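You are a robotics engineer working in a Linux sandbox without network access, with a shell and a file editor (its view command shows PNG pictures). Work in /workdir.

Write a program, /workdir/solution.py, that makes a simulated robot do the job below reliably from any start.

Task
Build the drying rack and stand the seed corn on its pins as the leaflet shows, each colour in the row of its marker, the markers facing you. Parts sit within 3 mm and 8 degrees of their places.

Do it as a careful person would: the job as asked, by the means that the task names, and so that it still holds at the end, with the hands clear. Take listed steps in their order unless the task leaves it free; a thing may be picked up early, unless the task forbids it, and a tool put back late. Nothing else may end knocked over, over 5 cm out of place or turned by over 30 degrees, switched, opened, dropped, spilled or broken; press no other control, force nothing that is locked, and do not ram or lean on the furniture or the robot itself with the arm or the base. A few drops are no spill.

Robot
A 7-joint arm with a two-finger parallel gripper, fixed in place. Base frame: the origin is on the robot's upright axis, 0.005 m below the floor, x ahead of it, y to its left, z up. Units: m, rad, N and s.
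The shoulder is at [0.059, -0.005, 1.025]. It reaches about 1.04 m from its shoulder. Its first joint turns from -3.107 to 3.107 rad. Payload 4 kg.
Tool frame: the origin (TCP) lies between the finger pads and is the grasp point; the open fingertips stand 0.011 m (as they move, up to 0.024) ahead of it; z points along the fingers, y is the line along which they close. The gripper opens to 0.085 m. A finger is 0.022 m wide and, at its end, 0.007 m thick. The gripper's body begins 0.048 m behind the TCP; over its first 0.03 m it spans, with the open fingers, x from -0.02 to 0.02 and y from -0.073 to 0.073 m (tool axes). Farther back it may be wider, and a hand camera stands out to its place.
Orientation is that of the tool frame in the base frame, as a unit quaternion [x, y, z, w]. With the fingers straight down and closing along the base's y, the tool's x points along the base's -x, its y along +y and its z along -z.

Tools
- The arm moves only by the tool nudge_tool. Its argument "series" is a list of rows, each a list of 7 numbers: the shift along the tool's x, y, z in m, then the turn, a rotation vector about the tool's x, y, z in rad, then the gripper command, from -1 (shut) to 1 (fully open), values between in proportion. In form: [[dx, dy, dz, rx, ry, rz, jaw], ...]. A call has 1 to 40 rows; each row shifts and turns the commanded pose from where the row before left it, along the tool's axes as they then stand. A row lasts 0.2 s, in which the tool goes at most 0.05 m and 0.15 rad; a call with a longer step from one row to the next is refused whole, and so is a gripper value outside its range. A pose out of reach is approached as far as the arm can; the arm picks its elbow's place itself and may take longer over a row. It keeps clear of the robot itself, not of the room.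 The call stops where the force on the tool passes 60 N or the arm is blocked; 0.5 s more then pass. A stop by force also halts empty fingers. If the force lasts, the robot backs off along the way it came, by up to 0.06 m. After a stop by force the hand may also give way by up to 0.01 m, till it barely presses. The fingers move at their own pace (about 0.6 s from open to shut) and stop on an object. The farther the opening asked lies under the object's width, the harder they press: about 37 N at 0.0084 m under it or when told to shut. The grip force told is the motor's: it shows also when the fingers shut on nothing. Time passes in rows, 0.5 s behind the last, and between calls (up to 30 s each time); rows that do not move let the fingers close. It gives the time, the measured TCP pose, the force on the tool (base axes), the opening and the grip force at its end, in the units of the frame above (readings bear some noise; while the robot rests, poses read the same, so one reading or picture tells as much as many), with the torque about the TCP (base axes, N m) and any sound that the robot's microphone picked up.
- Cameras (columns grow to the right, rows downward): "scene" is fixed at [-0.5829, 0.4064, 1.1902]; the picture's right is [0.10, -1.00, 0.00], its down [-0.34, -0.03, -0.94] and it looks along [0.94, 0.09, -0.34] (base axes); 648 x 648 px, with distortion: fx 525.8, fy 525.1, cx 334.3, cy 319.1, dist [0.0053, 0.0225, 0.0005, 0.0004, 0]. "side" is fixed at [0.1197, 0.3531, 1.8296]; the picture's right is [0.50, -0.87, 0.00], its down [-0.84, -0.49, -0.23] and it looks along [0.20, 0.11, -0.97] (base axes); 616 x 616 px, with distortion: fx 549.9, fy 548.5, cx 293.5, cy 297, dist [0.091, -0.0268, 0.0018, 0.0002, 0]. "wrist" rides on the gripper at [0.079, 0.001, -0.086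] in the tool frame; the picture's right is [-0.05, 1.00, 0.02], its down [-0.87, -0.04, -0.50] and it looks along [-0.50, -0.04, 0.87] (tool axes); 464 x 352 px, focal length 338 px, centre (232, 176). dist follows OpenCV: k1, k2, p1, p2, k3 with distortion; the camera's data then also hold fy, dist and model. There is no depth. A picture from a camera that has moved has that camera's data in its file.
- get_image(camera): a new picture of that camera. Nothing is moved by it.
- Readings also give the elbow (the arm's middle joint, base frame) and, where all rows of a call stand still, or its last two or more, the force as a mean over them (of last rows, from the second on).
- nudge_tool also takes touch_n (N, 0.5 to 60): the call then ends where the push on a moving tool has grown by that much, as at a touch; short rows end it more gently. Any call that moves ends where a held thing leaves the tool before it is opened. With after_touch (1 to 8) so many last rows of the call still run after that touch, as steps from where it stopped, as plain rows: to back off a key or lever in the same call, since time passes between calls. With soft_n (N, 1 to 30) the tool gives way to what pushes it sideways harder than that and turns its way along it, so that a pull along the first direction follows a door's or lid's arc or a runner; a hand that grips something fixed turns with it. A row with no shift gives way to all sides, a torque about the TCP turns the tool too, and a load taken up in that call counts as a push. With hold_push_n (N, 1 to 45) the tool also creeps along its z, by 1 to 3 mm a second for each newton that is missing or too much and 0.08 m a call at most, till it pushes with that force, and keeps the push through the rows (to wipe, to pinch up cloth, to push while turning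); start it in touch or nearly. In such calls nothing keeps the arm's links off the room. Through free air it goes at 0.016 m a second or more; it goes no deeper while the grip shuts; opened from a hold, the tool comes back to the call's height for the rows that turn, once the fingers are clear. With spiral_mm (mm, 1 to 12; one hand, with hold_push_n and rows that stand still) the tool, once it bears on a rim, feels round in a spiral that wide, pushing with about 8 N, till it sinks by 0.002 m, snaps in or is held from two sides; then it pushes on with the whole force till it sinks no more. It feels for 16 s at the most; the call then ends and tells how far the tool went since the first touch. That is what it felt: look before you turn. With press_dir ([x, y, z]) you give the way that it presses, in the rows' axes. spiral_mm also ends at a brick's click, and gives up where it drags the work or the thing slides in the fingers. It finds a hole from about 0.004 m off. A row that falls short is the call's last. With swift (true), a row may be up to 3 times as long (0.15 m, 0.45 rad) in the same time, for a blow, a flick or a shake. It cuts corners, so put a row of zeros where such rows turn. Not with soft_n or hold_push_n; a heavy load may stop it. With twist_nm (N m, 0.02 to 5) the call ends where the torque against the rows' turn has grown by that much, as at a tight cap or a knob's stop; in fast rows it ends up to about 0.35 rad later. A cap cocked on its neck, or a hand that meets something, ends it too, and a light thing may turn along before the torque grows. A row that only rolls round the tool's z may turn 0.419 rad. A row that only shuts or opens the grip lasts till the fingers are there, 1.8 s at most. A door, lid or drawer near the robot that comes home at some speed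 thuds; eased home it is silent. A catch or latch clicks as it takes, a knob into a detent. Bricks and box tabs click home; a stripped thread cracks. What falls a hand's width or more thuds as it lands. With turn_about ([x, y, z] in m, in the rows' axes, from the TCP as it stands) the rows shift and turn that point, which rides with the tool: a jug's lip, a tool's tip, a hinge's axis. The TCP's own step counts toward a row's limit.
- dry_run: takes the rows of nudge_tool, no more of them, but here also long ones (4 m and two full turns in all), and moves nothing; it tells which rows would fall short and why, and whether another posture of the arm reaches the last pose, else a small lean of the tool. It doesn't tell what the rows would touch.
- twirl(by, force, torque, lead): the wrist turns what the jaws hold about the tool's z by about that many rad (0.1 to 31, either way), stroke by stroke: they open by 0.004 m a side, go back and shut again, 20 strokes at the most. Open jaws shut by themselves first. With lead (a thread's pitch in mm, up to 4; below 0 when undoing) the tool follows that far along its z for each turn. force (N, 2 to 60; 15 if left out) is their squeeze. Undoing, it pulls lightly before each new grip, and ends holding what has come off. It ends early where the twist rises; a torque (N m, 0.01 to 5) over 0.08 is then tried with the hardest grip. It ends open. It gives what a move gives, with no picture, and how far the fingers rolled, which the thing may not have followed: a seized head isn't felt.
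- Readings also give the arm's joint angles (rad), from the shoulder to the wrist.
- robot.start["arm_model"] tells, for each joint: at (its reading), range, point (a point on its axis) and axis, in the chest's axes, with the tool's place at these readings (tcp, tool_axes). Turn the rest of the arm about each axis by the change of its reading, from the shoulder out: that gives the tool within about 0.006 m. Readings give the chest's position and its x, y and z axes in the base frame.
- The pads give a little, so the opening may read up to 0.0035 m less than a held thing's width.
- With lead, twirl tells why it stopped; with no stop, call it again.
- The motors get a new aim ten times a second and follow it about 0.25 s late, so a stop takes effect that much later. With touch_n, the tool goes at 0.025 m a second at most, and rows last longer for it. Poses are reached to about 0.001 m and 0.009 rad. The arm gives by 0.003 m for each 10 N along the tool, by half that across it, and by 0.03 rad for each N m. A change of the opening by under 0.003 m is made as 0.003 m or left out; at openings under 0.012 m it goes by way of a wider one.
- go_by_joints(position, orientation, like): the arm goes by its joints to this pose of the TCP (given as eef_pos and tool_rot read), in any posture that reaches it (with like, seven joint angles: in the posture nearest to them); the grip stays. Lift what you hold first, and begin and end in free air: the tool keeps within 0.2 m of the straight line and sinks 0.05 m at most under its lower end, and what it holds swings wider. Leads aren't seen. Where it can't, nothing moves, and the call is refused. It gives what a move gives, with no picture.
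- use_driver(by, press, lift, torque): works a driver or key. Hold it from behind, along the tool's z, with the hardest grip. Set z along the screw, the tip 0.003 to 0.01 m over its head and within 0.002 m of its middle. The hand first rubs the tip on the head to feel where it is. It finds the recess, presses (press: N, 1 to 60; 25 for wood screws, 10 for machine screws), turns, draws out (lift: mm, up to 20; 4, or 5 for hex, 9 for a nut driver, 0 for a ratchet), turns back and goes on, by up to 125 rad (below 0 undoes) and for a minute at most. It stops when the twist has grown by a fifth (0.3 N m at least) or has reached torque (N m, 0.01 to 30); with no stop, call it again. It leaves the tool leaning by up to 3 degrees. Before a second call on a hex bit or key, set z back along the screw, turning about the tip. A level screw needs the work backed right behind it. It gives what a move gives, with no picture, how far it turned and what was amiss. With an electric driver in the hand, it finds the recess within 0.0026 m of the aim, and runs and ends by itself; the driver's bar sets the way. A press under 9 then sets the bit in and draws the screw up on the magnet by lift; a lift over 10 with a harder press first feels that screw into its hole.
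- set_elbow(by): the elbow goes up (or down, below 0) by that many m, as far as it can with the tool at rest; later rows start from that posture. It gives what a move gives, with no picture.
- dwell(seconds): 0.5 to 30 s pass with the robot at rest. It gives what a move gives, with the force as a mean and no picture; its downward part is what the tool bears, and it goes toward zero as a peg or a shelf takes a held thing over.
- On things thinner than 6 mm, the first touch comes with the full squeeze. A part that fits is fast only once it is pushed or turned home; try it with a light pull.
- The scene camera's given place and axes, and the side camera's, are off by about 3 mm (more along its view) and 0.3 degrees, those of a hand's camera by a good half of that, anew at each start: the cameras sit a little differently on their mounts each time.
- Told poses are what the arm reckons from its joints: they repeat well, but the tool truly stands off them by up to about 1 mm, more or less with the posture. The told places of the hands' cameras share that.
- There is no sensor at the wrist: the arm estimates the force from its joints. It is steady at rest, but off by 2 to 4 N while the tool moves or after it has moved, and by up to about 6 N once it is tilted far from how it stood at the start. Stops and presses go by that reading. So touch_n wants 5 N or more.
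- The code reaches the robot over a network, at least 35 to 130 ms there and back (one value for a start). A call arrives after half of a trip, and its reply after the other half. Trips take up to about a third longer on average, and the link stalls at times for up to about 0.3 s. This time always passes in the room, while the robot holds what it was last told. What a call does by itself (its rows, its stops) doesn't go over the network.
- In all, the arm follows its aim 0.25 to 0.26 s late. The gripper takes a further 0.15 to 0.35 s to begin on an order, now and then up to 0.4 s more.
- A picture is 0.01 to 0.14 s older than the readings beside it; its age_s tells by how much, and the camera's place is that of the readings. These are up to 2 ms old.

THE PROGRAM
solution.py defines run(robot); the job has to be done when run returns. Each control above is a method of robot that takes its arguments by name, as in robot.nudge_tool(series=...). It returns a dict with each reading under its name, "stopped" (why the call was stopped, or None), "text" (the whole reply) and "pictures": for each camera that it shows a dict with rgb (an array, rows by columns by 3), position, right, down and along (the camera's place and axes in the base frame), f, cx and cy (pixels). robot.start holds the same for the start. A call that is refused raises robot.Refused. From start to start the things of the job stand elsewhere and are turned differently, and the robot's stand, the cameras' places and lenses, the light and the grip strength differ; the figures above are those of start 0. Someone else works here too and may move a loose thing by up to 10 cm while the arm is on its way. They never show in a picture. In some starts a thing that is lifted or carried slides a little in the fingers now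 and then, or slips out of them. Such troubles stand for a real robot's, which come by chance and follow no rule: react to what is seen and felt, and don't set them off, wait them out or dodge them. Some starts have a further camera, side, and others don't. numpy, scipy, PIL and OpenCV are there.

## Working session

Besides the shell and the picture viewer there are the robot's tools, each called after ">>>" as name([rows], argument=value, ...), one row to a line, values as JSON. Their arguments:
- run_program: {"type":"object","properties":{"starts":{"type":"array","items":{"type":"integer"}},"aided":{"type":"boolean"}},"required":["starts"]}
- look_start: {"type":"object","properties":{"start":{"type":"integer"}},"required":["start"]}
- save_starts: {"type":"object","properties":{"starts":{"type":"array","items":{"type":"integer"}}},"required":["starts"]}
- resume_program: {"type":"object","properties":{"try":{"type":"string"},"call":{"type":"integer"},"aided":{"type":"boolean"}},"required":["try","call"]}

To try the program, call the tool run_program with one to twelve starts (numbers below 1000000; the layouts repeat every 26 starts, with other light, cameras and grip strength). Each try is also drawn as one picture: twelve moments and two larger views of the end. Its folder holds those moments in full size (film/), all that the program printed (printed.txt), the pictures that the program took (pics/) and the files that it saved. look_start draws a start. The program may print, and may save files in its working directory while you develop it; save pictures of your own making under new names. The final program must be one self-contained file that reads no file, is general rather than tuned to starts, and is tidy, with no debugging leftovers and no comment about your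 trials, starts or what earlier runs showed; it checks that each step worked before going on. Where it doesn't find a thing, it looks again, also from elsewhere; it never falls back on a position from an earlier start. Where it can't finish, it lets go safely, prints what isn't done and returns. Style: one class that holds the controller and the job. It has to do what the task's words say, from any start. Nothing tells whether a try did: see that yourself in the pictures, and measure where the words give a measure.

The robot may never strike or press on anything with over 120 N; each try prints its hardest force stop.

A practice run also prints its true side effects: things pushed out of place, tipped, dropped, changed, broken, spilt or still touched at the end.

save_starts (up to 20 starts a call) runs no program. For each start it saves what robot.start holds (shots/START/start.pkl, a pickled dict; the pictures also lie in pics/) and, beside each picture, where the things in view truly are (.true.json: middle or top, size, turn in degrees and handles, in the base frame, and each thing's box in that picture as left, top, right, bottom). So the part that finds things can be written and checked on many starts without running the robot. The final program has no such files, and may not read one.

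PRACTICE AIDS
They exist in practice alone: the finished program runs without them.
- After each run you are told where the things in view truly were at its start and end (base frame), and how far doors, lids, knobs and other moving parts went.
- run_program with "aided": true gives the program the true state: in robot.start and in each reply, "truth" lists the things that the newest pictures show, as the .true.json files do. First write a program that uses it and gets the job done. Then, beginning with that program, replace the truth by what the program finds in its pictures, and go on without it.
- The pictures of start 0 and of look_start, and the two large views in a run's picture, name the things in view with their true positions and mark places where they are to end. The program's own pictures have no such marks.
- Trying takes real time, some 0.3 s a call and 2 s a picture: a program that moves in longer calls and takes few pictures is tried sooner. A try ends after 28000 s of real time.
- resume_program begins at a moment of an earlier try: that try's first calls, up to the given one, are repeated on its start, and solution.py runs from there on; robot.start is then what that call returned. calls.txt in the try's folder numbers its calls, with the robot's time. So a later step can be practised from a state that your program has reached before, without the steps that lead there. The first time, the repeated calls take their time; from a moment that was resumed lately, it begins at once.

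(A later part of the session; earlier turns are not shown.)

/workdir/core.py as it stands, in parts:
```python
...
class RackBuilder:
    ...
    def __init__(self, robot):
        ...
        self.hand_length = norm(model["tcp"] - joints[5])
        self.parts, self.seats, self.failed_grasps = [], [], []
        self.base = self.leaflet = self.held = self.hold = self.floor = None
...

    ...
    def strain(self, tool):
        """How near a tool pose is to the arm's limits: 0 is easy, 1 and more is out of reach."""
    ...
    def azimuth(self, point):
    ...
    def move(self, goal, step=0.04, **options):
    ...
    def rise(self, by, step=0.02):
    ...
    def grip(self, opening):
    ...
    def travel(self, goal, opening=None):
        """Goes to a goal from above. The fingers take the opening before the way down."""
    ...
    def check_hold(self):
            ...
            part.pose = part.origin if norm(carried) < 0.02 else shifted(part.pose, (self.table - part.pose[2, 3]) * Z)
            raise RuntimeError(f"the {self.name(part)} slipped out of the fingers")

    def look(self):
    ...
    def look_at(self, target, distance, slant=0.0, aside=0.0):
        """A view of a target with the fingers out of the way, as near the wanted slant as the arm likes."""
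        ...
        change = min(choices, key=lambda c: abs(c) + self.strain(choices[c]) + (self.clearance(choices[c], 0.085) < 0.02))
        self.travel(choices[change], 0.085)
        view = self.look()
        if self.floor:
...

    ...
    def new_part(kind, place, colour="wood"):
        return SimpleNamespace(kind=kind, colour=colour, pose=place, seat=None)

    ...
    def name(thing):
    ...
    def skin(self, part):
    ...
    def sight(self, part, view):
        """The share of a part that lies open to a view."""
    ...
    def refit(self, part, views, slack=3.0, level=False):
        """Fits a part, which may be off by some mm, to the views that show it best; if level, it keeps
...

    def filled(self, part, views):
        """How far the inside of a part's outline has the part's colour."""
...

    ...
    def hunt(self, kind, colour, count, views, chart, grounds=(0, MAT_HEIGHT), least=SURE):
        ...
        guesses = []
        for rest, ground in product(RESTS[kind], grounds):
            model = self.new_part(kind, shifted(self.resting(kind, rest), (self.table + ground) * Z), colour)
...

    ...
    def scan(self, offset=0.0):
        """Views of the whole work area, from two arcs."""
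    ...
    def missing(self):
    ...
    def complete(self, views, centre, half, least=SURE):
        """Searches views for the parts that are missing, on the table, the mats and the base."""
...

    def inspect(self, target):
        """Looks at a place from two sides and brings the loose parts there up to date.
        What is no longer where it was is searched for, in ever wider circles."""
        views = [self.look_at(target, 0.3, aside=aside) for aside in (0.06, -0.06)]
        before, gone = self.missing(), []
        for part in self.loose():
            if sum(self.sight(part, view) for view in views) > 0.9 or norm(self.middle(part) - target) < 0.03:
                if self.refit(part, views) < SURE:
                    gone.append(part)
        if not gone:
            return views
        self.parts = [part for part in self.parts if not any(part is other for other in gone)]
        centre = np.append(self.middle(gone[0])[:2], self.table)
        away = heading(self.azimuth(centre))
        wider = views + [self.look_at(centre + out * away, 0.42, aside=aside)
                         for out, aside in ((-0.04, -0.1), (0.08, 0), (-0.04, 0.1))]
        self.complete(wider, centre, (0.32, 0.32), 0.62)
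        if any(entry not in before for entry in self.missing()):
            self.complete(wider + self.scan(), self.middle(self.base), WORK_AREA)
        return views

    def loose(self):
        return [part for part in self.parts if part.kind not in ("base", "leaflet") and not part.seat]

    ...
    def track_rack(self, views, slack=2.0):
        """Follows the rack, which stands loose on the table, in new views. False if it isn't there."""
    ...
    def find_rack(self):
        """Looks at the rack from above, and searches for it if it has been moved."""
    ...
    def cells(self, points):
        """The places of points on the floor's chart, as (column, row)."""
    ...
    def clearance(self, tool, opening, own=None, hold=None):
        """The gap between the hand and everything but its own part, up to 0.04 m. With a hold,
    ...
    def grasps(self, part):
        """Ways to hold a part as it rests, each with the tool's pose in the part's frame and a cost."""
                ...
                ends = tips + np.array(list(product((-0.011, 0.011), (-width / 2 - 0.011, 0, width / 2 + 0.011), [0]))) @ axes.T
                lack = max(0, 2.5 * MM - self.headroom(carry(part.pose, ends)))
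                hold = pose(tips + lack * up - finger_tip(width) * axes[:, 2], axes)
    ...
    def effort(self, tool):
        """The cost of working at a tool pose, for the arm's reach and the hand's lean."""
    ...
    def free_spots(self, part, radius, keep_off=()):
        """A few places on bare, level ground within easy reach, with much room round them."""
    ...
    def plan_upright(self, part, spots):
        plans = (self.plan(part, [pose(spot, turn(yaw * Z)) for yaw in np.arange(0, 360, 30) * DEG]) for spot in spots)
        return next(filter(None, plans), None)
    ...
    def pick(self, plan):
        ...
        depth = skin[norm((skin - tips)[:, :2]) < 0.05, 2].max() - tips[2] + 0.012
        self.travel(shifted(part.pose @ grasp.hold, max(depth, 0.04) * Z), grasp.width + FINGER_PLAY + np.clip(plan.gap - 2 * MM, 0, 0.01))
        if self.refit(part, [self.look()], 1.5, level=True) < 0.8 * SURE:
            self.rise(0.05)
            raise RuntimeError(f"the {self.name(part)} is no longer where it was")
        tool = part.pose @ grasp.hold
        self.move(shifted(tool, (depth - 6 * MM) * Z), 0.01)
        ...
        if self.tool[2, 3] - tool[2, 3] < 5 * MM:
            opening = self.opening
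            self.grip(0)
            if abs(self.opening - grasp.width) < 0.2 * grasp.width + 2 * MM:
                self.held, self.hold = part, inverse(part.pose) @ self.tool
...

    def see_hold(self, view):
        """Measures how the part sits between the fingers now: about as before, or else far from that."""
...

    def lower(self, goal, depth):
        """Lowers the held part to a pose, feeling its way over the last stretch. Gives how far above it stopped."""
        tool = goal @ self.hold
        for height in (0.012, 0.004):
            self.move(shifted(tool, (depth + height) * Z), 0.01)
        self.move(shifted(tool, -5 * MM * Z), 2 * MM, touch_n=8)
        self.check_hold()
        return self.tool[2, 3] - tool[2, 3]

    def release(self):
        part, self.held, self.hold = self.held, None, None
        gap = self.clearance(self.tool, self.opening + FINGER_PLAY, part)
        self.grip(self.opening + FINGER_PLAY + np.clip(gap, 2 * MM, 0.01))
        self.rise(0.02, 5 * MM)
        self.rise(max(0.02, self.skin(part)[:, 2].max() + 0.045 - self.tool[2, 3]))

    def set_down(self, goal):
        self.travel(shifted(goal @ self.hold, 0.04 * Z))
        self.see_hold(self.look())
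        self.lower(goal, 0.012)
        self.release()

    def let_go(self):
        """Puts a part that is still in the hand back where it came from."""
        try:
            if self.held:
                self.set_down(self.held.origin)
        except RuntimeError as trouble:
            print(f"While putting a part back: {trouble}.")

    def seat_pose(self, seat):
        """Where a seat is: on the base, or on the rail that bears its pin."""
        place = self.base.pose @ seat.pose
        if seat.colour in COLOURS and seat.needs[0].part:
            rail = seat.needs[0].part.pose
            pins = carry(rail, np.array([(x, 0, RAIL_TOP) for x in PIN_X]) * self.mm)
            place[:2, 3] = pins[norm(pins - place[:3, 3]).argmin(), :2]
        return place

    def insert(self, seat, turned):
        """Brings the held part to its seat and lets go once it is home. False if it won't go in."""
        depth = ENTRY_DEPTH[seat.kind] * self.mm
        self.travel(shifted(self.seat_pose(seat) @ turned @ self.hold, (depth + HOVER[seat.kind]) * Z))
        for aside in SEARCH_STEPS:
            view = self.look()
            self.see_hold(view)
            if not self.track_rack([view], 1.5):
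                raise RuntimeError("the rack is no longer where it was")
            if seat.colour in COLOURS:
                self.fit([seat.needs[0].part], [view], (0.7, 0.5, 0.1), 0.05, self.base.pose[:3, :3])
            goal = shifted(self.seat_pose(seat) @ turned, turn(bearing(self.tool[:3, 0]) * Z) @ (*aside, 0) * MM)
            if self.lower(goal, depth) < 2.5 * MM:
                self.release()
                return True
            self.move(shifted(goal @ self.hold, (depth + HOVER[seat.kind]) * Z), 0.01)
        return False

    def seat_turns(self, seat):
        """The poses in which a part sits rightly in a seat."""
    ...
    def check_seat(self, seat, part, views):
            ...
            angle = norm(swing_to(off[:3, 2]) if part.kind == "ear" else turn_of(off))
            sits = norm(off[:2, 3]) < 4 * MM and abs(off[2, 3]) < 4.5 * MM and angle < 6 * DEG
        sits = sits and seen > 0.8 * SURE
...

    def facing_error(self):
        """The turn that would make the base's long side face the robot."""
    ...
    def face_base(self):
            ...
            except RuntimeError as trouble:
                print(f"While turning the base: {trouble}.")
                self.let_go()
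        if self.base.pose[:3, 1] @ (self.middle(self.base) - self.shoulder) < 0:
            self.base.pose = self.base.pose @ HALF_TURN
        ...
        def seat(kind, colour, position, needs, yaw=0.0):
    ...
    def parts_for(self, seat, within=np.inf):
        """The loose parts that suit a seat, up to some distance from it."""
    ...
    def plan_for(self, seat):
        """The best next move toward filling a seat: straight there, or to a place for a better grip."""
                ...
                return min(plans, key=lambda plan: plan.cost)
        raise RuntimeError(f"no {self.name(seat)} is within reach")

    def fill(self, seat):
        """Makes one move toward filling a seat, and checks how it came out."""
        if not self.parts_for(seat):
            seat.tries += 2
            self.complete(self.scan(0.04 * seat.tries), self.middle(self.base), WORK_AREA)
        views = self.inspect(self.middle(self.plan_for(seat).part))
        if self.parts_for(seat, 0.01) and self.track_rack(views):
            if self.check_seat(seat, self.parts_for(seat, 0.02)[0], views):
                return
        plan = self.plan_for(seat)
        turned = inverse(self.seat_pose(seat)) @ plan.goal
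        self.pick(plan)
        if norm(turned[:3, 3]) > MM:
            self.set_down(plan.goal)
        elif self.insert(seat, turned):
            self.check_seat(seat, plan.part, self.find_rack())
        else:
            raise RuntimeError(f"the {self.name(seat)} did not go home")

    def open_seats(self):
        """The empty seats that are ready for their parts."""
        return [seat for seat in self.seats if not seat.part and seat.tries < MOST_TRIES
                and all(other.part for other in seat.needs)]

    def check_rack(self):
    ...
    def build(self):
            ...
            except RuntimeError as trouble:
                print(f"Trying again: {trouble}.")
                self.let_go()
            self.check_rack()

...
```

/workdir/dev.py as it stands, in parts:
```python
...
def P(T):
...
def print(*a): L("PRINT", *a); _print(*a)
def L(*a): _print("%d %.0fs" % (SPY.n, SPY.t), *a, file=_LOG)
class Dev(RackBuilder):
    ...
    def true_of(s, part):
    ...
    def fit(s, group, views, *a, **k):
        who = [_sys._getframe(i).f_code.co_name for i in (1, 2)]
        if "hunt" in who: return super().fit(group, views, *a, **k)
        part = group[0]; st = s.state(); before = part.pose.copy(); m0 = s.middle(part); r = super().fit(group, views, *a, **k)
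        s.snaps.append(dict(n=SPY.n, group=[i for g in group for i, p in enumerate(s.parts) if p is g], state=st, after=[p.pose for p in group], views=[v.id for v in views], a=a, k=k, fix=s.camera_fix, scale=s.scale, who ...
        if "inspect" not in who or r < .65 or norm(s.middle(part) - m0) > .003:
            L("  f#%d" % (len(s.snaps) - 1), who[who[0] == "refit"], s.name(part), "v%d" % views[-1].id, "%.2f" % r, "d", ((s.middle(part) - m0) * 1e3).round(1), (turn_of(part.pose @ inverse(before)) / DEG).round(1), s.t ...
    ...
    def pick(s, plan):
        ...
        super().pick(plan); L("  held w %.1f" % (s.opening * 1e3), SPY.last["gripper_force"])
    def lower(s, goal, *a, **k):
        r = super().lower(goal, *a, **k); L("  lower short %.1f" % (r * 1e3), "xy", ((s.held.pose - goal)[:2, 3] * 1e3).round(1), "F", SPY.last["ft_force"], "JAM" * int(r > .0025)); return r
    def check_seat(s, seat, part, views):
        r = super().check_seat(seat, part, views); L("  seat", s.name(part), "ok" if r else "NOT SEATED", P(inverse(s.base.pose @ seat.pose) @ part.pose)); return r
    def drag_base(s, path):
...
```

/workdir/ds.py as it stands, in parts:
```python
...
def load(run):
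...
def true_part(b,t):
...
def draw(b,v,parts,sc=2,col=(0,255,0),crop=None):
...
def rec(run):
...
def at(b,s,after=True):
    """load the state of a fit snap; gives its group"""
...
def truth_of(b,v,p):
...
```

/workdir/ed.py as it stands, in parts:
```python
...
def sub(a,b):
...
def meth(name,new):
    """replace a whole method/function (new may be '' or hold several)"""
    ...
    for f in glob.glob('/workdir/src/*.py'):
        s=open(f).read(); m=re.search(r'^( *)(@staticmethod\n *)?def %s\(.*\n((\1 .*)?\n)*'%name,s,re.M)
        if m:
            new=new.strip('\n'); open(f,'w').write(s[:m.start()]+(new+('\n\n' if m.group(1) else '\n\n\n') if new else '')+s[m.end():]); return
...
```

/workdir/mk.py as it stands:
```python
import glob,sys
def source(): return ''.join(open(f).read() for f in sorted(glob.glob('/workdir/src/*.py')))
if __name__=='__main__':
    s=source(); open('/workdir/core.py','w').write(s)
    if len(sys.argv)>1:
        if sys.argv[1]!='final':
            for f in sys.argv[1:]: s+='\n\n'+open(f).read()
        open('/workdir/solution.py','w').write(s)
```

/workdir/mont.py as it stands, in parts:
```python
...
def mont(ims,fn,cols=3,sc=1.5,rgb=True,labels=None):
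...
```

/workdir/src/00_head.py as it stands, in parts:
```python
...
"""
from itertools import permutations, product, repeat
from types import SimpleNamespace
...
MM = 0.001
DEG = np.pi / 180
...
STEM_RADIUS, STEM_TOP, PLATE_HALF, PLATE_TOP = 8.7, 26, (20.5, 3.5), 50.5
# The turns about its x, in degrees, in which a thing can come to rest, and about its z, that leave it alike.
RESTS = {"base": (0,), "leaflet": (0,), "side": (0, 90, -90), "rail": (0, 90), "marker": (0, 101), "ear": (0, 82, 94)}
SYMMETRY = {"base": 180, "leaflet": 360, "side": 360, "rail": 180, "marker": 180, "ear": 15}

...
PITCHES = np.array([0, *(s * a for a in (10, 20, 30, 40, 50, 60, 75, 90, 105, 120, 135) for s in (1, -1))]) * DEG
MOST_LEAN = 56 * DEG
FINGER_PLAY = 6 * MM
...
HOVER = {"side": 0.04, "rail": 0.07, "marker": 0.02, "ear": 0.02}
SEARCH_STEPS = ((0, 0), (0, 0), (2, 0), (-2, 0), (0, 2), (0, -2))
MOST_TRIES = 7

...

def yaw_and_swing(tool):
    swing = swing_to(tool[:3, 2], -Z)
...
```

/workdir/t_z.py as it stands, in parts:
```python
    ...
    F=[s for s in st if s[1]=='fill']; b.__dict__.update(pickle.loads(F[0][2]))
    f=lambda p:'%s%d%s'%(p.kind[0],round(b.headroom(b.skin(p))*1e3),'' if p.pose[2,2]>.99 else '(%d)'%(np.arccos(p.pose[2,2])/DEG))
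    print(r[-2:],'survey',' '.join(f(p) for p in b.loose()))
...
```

```bash
cd /workdir && export OMP_NUM_THREADS=1 && cat > e.py <<'E'
from ed import *
sub('''# The turns about its x, in degrees, in which a thing can come to rest, and about its z, that leave it alike.
RESTS = {"base": (0,), "leaflet": (0,), "side": (0, 90, -90), "rail": (0, 90), "marker": (0, 101), "ear": (0, 82, 94)}
''','''# Turns in degrees: about its x, in which a thing rests on level ground or on a peg; about its z, that leave it alike.
RESTS = {"base": (0,), "leaflet": (0,), "side": (0, 90, -90), "rail": (0, 90), "marker": (0, 101), "ear": (0, 92.5)}
PROPPED = {"marker": (114,), "ear": (81,)}
''')
sub('product(RESTS[kind], grounds)','product(RESTS[kind] + PROPPED.get(kind, ()), grounds)')
sub('''SEARCH_STEPS = ((0, 0), (0, 0), (2, 0), (-2, 0), (0, 2), (0, -2))
''','''SEARCH_STEP = {"side": 2 * Y, "rail": 2 * Y, "marker": 5 * X, "ear": 5 * X}
''')
meth('headroom','''
    def headroom(self, points, base=False):
        """How high the lowest of some points is over the table, the mats and, if asked, the base."""
        ground = sample(self.floor.heights, self.cells(points)) if self.floor else 0
        if base:
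            over = (abs(carry(inverse(self.base.pose), points)[:, :2]) < np.multiply(BASE_HALF, self.mm)).all(1)
            ground = np.where(over, BASE_TOP * self.mm, ground)
        return (points[:, 2] - self.table - ground).min()
''')
sub('self.headroom(carry(part.pose, ends))','self.headroom(carry(part.pose, ends), base=True)')
sub('''    def filled(self, part, views):''','''    def locate(self, part, views):
        """Like refit. But a part that rests on level ground, as most do, takes its height and tilt from that."""
        score = self.refit(part, views)
        free, up, middle = part.pose, part.pose[2, :3], self.middle(part)
        across = unit(up * (part.kind == "ear", 1, 0))
        rests = [np.cos(rest * DEG) * Z + abs(np.sin(rest * DEG)) * across for rest in RESTS[part.kind]]
        swing = min((swing_to(Z, free[:3, :3] @ rest) for rest in rests), key=norm)
        part.pose = pose(middle, turn(swing)) @ shifted(free, -middle)
        gap = self.headroom(self.skin(part), base=True)
        if norm(swing) < 9 * DEG and -11 * MM < gap < 5 * MM:
            part.pose = shifted(part.pose, -gap * Z)
            rested = self.refit(part, views, level=True)
            if rested > score - 0.07:
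                return max(rested, score)
        part.pose = free
        return score

    def filled(self, part, views):''')
meth('inspect','''
    def inspect(self, target):
        """Looks at a place from three sides and brings the loose parts there up to date.
        What is no longer where it was is searched for, in ever wider circles."""
        slant = 0.4 if norm((target - self.shoulder)[:2]) > 0.55 else -0.4
        views = [self.look_at(target, 0.3, *way) for way in ((0, 0.06), (0, -0.06), (slant, 0))]
        before, gone = self.missing(), []
        for part in self.loose():
            if sum(self.sight(part, view) for view in views) > 1.4 or norm(self.middle(part) - target) < 0.03:
                if self.locate(part, views) < SURE:
                    gone.append(part)
        if not gone:
            return views
        self.parts = [part for part in self.parts if not any(part is other for other in gone)]
        centre = np.append(self.middle(gone[0])[:2], self.table)
        away = heading(self.azimuth(centre))
        wider = views + [self.look_at(centre + out * away, 0.42, aside=aside)
                         for out, aside in ((-0.04, -0.1), (0.08, 0), (-0.04, 0.1))]
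        self.complete(wider, centre, (0.32, 0.32), 0.62)
        if any(entry not in before for entry in self.missing()):
            self.complete(wider + self.scan(), self.middle(self.base), WORK_AREA)
        return views
''')
meth('see_hold','''
    def see_hold(self, view, trust=0.2):
        """Checks how the part sits between the fingers: about as before, slid down, or else far from that.
        One view tells little about depth, so a change has to fit it better by the given trust."""
        part, before = self.held, self.held.pose
        contact, axes = carry(self.tool, (finger_tip(self.opening) - GRIP_DEPTH) * Z), level_axes(self.tool)
        fits = [(SURE, before)]
        for shift, tilt, firm, doubt in (((1, 0.4, 3), 2, 6, 0), ((0.5, 0.4, 6), 1, 1, 0.6), ((5, 0.4, 6), 8, 1, 1)):
            part.pose = before
            support = self.fit([part], [view], shift, (0.7, tilt, 0.3), axes, contact, firm)
            if doubt in (0, 1) or part.pose[2, 3] < before[2, 3] - 2 * MM:
                fits.append((support - doubt * trust, part.pose))
        part.pose = max(fits, key=lambda fit: fit[0])[1]
        self.hold = inverse(part.pose) @ self.tool
''')
sub('''def yaw_and_swing(tool):''','''def level_axes(tool):
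    """Upright axes whose y lies along the line on which the fingers close."""
    return turn((bearing(tool[:3, 1]) - np.pi / 2) * Z)


def yaw_and_swing(tool):''')
meth('lower','''
    def lower(self, goal, depth):
        """Lowers the held part to a pose, feeling its way over the last stretch. Gives how far above it stopped."""
        for height in (0.017, 0.01):
            self.move(shifted(goal @ self.hold, (depth + height) * Z), 0.01)
        return self.press(goal)

    def press(self, goal):
        tool = goal @ self.hold
        self.move(shifted(tool, -8 * MM * Z), 2 * MM, touch_n=8)
        self.check_hold()
        return self.tool[2, 3] - tool[2, 3]

    def work_in(self, goal, depth):
        """Lowers a wooden part into its joint; if an end catches, it is eased to and fro. True if it went in."""
        short = self.lower(goal, depth)
        for along in (3 * MM, -3 * MM):
            if short > 2 * MM:
                aside = goal @ pose(along * X)
                self.move(shifted(aside @ self.hold, (short + 0.5 * MM) * Z), 2 * MM)
                short = self.press(aside)
        return -6 * MM < short < 7.5 * MM

    def slip_on(self, goal, depth):
        """Lowers a part over its pin. True if it came down on the rail and was not turned aside."""
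        short = self.lower(goal, depth)
        if not -6 * MM < short < 0.6 * depth:
            return False
        self.held.pose = shifted(self.held.pose, -short * Z)
        self.see_hold(self.look())
        return norm((self.held.pose - goal)[:2, 3]) < 9 * MM
''')
meth('let_go','''
    def let_go(self):
        """Sets down a part that is still in the hand: in the open, where it came from, or else right below."""
        if not self.held:
            return
        part, goals = self.held, [self.held.origin]
        if part.colour in COLOURS:
            stands = [pose(spot, turn(yaw * Z)) for spot in self.free_spots(part, 0.02) for yaw in YAWS]
            stands = [goal for goal in stands if self.clearance(goal @ self.hold, self.opening + 0.01, part) > 6 * MM]
            goals = sorted(stands, key=lambda goal: self.effort(goal @ self.hold))[:1] + goals
        for goal in goals:
            try:
                return self.set_down(goal)
            except RuntimeError as trouble:
                print(f"While setting a part down: {trouble}.")
                if not self.held:
                    return
        self.move(shifted(self.tool, -(self.headroom(self.skin(part)) + 5 * MM) * Z), 4 * MM, touch_n=8)
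        self.release()
''')
sub('np.arange(0, 360, 30) * DEG]) for spot','YAWS]) for spot')
sub('MOST_LEAN = 56','YAWS = np.arange(0, 360, 30) * DEG\nMOST_LEAN = 56')
meth('insert','''
    def insert(self, seat, turned):
        """Brings the held part to its seat and lets go once it is home. False if it won't go in."""
        depth = ENTRY_DEPTH[seat.kind] * self.mm
        self.travel(shifted(self.seat_pose(seat) @ turned @ self.hold, (depth + HOVER[seat.kind]) * Z))
        for trust, steps in ((0.2, 0), (0.05, 0), (0.2, 1), (0.2, -1)):
            view = self.look()
            self.see_hold(view, trust)
            if not self.track_rack([view], 1.5):
                raise RuntimeError("the rack is no longer where it was")
            if seat.colour in COLOURS:
                self.fit([seat.needs[0].part], [view], (0.7, 0.5, 0.1), 0.05, self.base.pose[:3, :3])
            goal = shifted(self.seat_pose(seat) @ turned, level_axes(self.tool) @ SEARCH_STEP[seat.kind] * steps * MM)
            if (self.slip_on if seat.colour in COLOURS else self.work_in)(goal, depth):
                self.release()
                return True
            self.move(shifted(goal @ self.hold, (depth + HOVER[seat.kind]) * Z), 6 * MM)
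        return False
''')
sub('abs(off[2, 3]) < 4.5 * MM and angle','abs(off[2, 3]) < 9 * MM and angle')
sub('''        self.travel(shifted(part.pose @ grasp.hold, max(depth, 0.04) * Z), grasp.width + FINGER_PLAY + np.clip(plan.gap - 2 * MM, 0, 0.01))
        if self.refit(part, [self.look()], 1.5, level=True) < 0.8 * SURE:
            self.rise(0.05)
            raise RuntimeError(f"the {self.name(part)} is no longer where it was")
''','''        opening = grasp.width + FINGER_PLAY + np.clip(plan.gap - 2 * MM, 0, 0.01)
        self.travel(shifted(part.pose @ grasp.hold, max(depth, 0.04) * Z), opening)
        self.confirm(part)
''')
sub('''            opening = self.opening
            self.grip(0)
            if abs''','''            self.grip(0)
            if abs''')
sub('''    @staticmethod
    def centred(''','''    def confirm(self, part):
        """A last look at a part. One that is in doubt again after it was found unmoved counts as there."""
        before = part.pose
        if self.refit(part, [self.look()], 1.5, level=True) < 0.8 * SURE:
            part.pose, part.doubted = before, not part.doubted
            if part.doubted:
                self.rise(0.05)
                self.unsure.append(self.middle(part))
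                raise RuntimeError(f"the {self.name(part)} is no longer where it was")

    @staticmethod
    def centred(''')
sub('pose=place, seat=None)','pose=place, seat=None, doubted=False)')
sub('self.parts, self.seats, self.failed_grasps = [], [], []','self.parts, self.seats, self.failed_grasps, self.unsure = [], [], [], []')
sub('''            raise RuntimeError(f"the {self.name(part)} slipped''','''            self.unsure.append(self.middle(part))
            raise RuntimeError(f"the {self.name(part)} slipped''')
sub('''        self.travel(choices[change], 0.085)
''','''        with suppress(RuntimeError):
            self.travel(choices[change], 0.085)
''')
sub('from itertools','from contextlib import suppress\nfrom itertools')
meth('fill','''
    def fill(self, seat):
        """Makes one move toward filling a seat, and checks how it came out."""
        if not self.parts_for(seat):
            seat.tries += 1
            self.complete(self.scan(0.15 * np.sin(seat.tries)), self.middle(self.base), WORK_AREA)
        plan, seen = self.plan_for(seat), None
        for _ in range(4):
            if plan.part is seen:
                break
            seen, views = plan.part, self.inspect(self.middle(plan.part))
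            if self.parts_for(seat, 0.01) and self.track_rack(views):
                if self.check_seat(seat, self.parts_for(seat, 0.02)[0], views):
                    return
            plan = self.plan_for(seat)
        turned = inverse(self.seat_pose(seat)) @ plan.goal
        self.pick(plan)
        if norm(turned[:3, 3]) > MM:
            self.set_down(plan.goal)
        elif self.insert(seat, turned):
            self.check_seat(seat, plan.part, self.find_rack())
        else:
            raise RuntimeError(f"the {self.name(seat)} did not go home")
''')
sub('''        raise RuntimeError(f"no {self.name(seat)} is within reach")''','''        self.unsure += [self.middle(part) for part in self.parts_for(seat)]
        raise RuntimeError(f"no {self.name(seat)} is within reach")''')
sub('''                print(f"Trying again: {trouble}.")
                self.let_go()
''','''                self.recover(trouble)
''')
sub('''                print(f"While turning the base: {trouble}.")
                self.let_go()
''','''                self.recover(trouble)
''')
sub('''    def facing_error(self):''','''    def recover(self, trouble):
        """Frees the hand after a step went wrong, and looks at the places that are in doubt."""
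        print(f"Trying again: {trouble}.")
        self.let_go()
        while self.unsure:
            self.inspect(self.unsure.pop())

    def facing_error(self):''')
E
python3 e.py; python3 mk.py
python3 - <<'E'
s=open('/workdir/dev.py').read()
s=s.replace('who = [_sys._getframe(i).f_code.co_name for i in (1, 2)]\n','who = [_sys._getframe(i).f_code.co_name for i in (1, 2)]\n        who = [{"confirm": "pick", "locate": "inspect"}.get(w, w) for w in who]\n')
s=s.replace('if "inspect" not in who or r < .65 or norm(s.middle(part) - m0) > .003:','if who[0] == "see_hold": s.rs.append("%.2f" % r)\n        elif not {"inspect", "track_rack", "insert", "check_seat"} & set(who) or r < .6 or norm(s.middle(part) - m0) > .004:')
s=s.replace('''    def lower(s, goal, *a, **k):
        r = super().lower(goal, *a, **k)''','''    def see_hold(s, view, *a):
        s.rs = []; p = s.held; before = p.pose; t0 = s.true_of(p); super().see_hold(view, *a)
        L("  hold f#%d v%d" % (len(s.snaps) - 3, view.id), *s.rs, "foot", ((p.pose - before)[:3, 3] * 1e3 @ turn(bearing(s.tool[:3, 0]) * Z)).round(1), "rot %.1f" % (norm(turn_of(p.pose @ inverse(before))) / DEG), t0, "->", s.true_of(p))
    def press(s, goal, *a, **k):
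        r = super().press(goal, *a, **k)''')
s=s.replace('P(inverse(s.base.pose @ seat.pose) @ part.pose)); return r','P(inverse(s.base.pose @ seat.pose) @ part.pose), "f#%d v%d %.2f" % (len(s.snaps) - 1, views[-1].id, s.snaps[-1]["r"])); return r')
open('/workdir/dev.py','w').write(s)
E
cat > t1.py <<'E'
from ds import *
b,V,S=rec('runs/010_start36'); st,b.floor=pickle.load(open('runs/010_start36/states.pkl','rb')); b.__dict__.update(pickle.loads(st[17][2]))
for p in b.loose():
    if p.kind=='rail': print(p.pose, b.azimuth(b.middle(p))/DEG, bearing(p.pose[:3,0])/DEG, norm((b.middle(p)-b.shoulder)[:2])); R=p
for g in b.grasps(R):
    t=R.pose@g.hold; print((g.hold[:3,3]*1e3).round(), '%.0f'%(np.arccos(-t[2,2])/DEG),'%.2f'%b.strain(t),'%.0f'%(b.clearance(t,g.width+.006,R)*1e3),end=' | ') if b.strain(t)<1.6 else 0
I=sorted(range(9,23),key=lambda i:-b.sight(R,V[i]))[:3]
mont([draw(b,V[i],[R],1) for i in I],'v/a.png',3,1)
E
python3 t1.py
```

```text
[[ 0.69 -0.72  0.03  0.04]
 [ 0.72  0.69 -0.01  0.79]
 [-0.01  0.03  1.    0.73]
 [ 0.    0.    0.    1.  ]] 91.66013984689674 46.26375783157655 0.792026736015701
```

View /workdir/v/a.png

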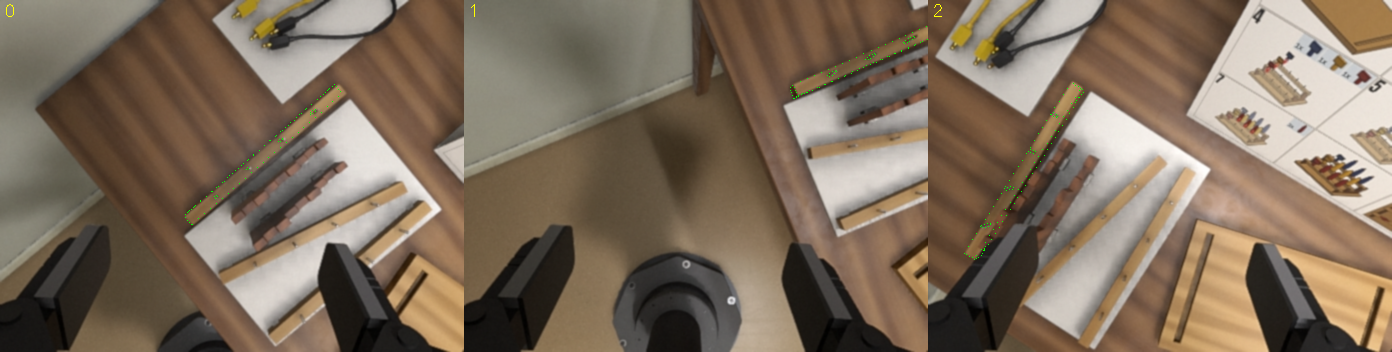

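```bash
cd /workdir && export OMP_NUM_THREADS=1 && cat > e.py <<'E'
from ed import *
sub("gap = self.headroom(self.skin(part), base=True)\n        if norm(swing)","gap = self.headroom(np.array([(*middle[:2], self.skin(part)[:, 2].min())]), base=True)\n        if norm(swing)")
E
python3 e.py; python3 mk.py; cat > t1.py <<'E'
from ds import *
b,V,S=rec('runs/010_start36'); st,b.floor=pickle.load(open('runs/010_start36/states.pkl','rb')); b.__dict__.update(pickle.loads(st[17][2]))
R=[p for p in b.loose() if p.kind=='rail'][0]
print(b.table,R.pose[2,3],truth_of(b,V[15],R),b.middle(R))
print(b.locate(R,[V[i] for i in range(9,23)]),R.pose[2],b.middle(R)*1e3)
for g in b.grasps(R):
    t=R.pose@g.hold; print((g.hold[:3,3]*1e3).round(), '%.0f'%(np.arccos(-t[2,2])/DEG),'%.2f'%b.strain(t),'%.0f'%(b.clearance(t,g.width+.006,R)*1e3),'%.2f'%g.cost) if b.strain(t)<1.6 else 0
print(b.plan_for(b.seats[4]).cost)
E
python3 t1.py; cat > t2.py <<'E'
from ds import *
import sys
A={}
for r in sorted(glob.glob('runs/010_*'))[int(sys.argv[1])::2]:
    if not os.path.exists(r+'/rec.pkl'): continue
    b,V,S=rec(r); b.floor=pickle.load(open(r+'/states.pkl','rb'))[1]; last={}
    for k,s in enumerate(S):
        if 'inspect' in s['who']: last[s['group'][0]]=k
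        if 'pick' in s['who'] and s['group'][0] in last:
            q=S[last[s['group'][0]]]; W=[V[i] for i in q['views']]; p=at(b,q)[0]; t=truth_of(b,W[0],p)
            if not t: continue
            e0=(b.middle(p)-t['centre'])*1e3; p=at(b,q,False)[0]; sc=b.locate(p,W); e1=(b.middle(p)-t['centre'])*1e3; tl=np.arccos(min(1,p.pose[2,2]))/DEG
            if abs(e1[2])>2.5 or t['tilt']>3: print(r[-2:],k,b.name(p),e0.round(1),e1.round(1),'%.2f'%sc,'%.0f'%tl,t['tilt'],'h %.0f'%(1e3*b.headroom(b.skin(p))))
            A.setdefault(p.kind,[]).append([*e0,*e1]); V.clear()
for k,a in A.items(): print(k,len(a),np.std(a,0))
E
(python3 t2.py 0 > v/o0 & python3 t2.py 1 > v/o1; wait); cat v/o0 v/o1
```

```text
0.7362075445518897 0.7314913393521836 {'name': 'pin rail', 'centre': [0.037, 0.791, 0.755], 'size': [0.287, 0.017, 0.038], 'yaw': 46.0, 'tilt': 0, 'foot_top_z': [0.736, 0.774]} [0.04 0.79 0.75]
0.7669674217130814 [0.   0.   1.   0.74] [ 38.   790.71 754.1 ]
[-5.  0. 38.] 20 0.98 9 0.50
[-7.  0. 38.] 30 0.29 9 0.54
[-5.  0. 38.] 20 0.98 9 0.50
[-7.  0. 38.] 30 0.36 9 0.54
[-63.   0.  37.] 10 0.92 9 1.24
[-65.   0.  38.] 20 0.20 9 1.30
[-68.   0.  38.] 30 0.00 9 1.34
[-63.   0.  37.] 10 0.92 9 1.24
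[-65.   0.  38.] 20 0.29 9 1.30
[-68.   0.  38.] 30 0.28 9 1.34
[53.  0. 37.] 30 1.08 9 1.33
[53.  0. 37.] 30 1.08 9 1.33
1.5967966485904836
26 7 yellow ear [-0.7 -0.6  0.3] [-0.5 -0.7 -1.2] 0.89 93 92 h -1
26 206 red marker [ 0.4 -0.1  1.6] [ 0.5 -0.  -0.4] 0.87 101 101 h -0
26 210 red marker [-0.  -0.1 -0.3] [-0.1 -0.1 -0.4] 0.87 101 101 h -0
26 508 yellow ear [ 0.2 -0.3 -0.5] [ 0.2  0.3 -0.5] 0.89 93 93 h -3
26 519 red marker [ 15.6 -16.9   6.6] [ 21.6 -15.5   5.4] 0.27 0 64 h -0
28 297 blue ear [ 0.2  0.2 -0.2] [ 0.   0.1 -0.5] 0.90 93 92 h 0
28 301 blue ear [ 0.6 -0.1 -0.8] [ 0.4 -0.1  0.3] 0.90 93 92 h -0
30 65 side [ 0.5 -1.6 -0.1] [ 0.6 -1.2  3.1] 0.83 0 3 h 15
30 332 red ear [ 0.4 -2.7 -2.6] [-0.3 -1.9 -1.4] 0.87 93 92 h -0
32 154 red marker [ 0.1  0.2 -3.2] [ 0.   0.2 -0.5] 0.82 101 101 h -1
34 449 yellow ear [0.1 0.5 2.8] [-0.4  0.7 -0.1] 0.80 93 92 h 1
34 534 red ear [ 0.1 -0.  -1.8] [-0.   0.2 -0.7] 0.90 93 92 h -0
ear 53 [0.5  0.9  1.33 0.47 0.79 0.51]
side 16 [0.77 0.74 1.56 0.75 0.68 1.02]
rail 18 [0.8  0.68 0.96 0.67 0.71 0.48]
marker 47 [2.32 2.46 1.59 3.18 2.25 0.96]
27 145 yellow ear [ 1.4 -4.4 -7.8] [ 1.4 -4.4 -7.8] 0.85 1 0 h -8
29 466 red ear [-0.8 -1.3 -4. ] [-0.8 -1.4 -1.6] 0.90 92 92 h -1
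29 470 red ear [ 0.8 -0.7 -3.1] [ 0.9 -0.7 -0.5] 0.90 93 92 h -1
31 763 red marker [0.3 0.7 0.5] [0.3 0.7 0.5] 0.85 7 7 h 51
35 117 red marker [ 0.3  0.2 -0.1] [0.2 0.1 0.3] 0.86 101 101 h -0
35 121 red marker [ 1.3 -0.3 -2.8] [ 1.2 -0.3 -0.1] 0.85 101 101 h -0
35 295 red marker [-3.1 -5.8 -1.5] [-3.1 -5.8 -1.5] 0.77 5 11 h 50
side 12 [0.67 0.65 0.87 0.65 0.65 0.52]
rail 16 [0.59 0.41 0.76 0.61 0.43 0.51]
marker 32 [0.86 1.17 1.11 0.88 1.18 0.87]
ear 61 [0.79 0.77 1.69 0.77 0.73 1.05]
```

```bash
cd /workdir && export OMP_NUM_THREADS=1 && cat > t1.py <<'E'
from ds import *
b,V,S=rec('runs/010_start27'); b.floor=pickle.load(open('runs/010_start27/states.pkl','rb'))[1]
k=[k for k in range(145) if 'inspect' in S[k]['who'] and S[k]['group']==S[145]['group']][-1]
p=at(b,S[k])[0]; W=[V[i] for i in S[k]['views']]; t=truth_of(b,W[0],p); print(t); q=true_part(b,t)
ims=[draw(b,v,[p],4,crop=360) for v in W]+[draw(b,v,[q],4,crop=360) for v in W]
p.pose=q.pose; print(b.refit(p,W,level=True),b.middle(p)-t['centre'])
p=at(b,S[179])[0]; ims.append(draw(b,V[127],[p],1,crop=360)); print(b.filled(p,[V[127]]))
mont(ims,'v/a.png',5,1)
E
python3 t1.py
```

```text
{'name': 'yellow corn ear', 'centre': [0.693, 0.122, 0.802], 'size': [0.032, 0.032, 0.093], 'yaw': 6.0, 'tilt': 0, 'foot_top_z': [0.756, 0.848]}
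0.7657204813263555 [ 0. -0. -0.]
0.4237478131403391
```

View /workdir/v/a.png

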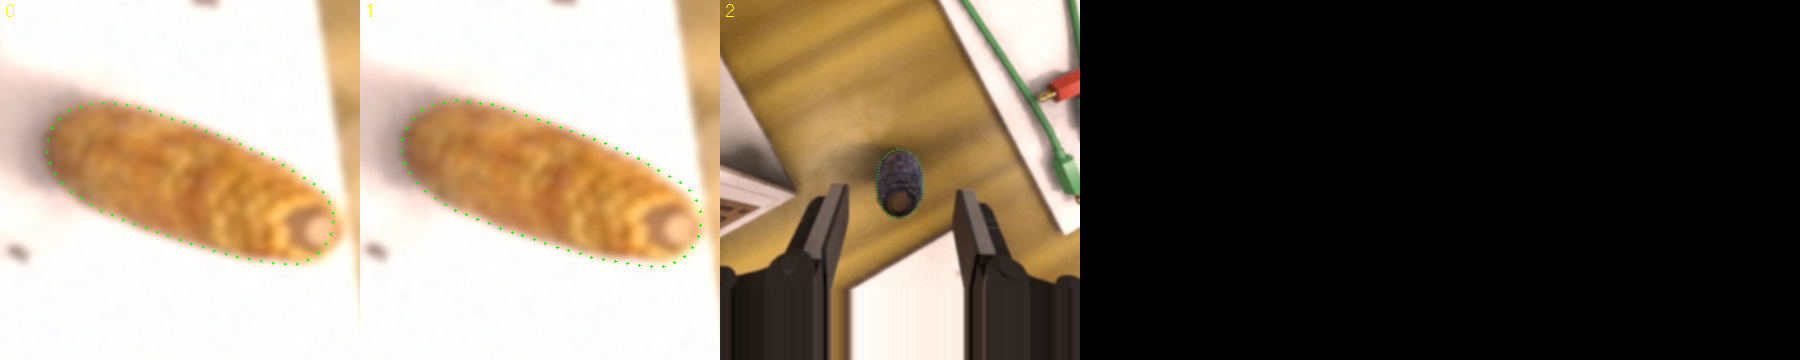

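```bash
cd /workdir && export OMP_NUM_THREADS=1 && cat > e.py <<'E'
from ed import *
sub("if rested > score - 0.07:","if rested > score - 0.07 + 15 * min(gap, 0):")
E
python3 e.py; python3 mk.py dev.py; python3 -c "import ast;ast.parse(open('solution.py').read())"
```

```text
(no output)
```

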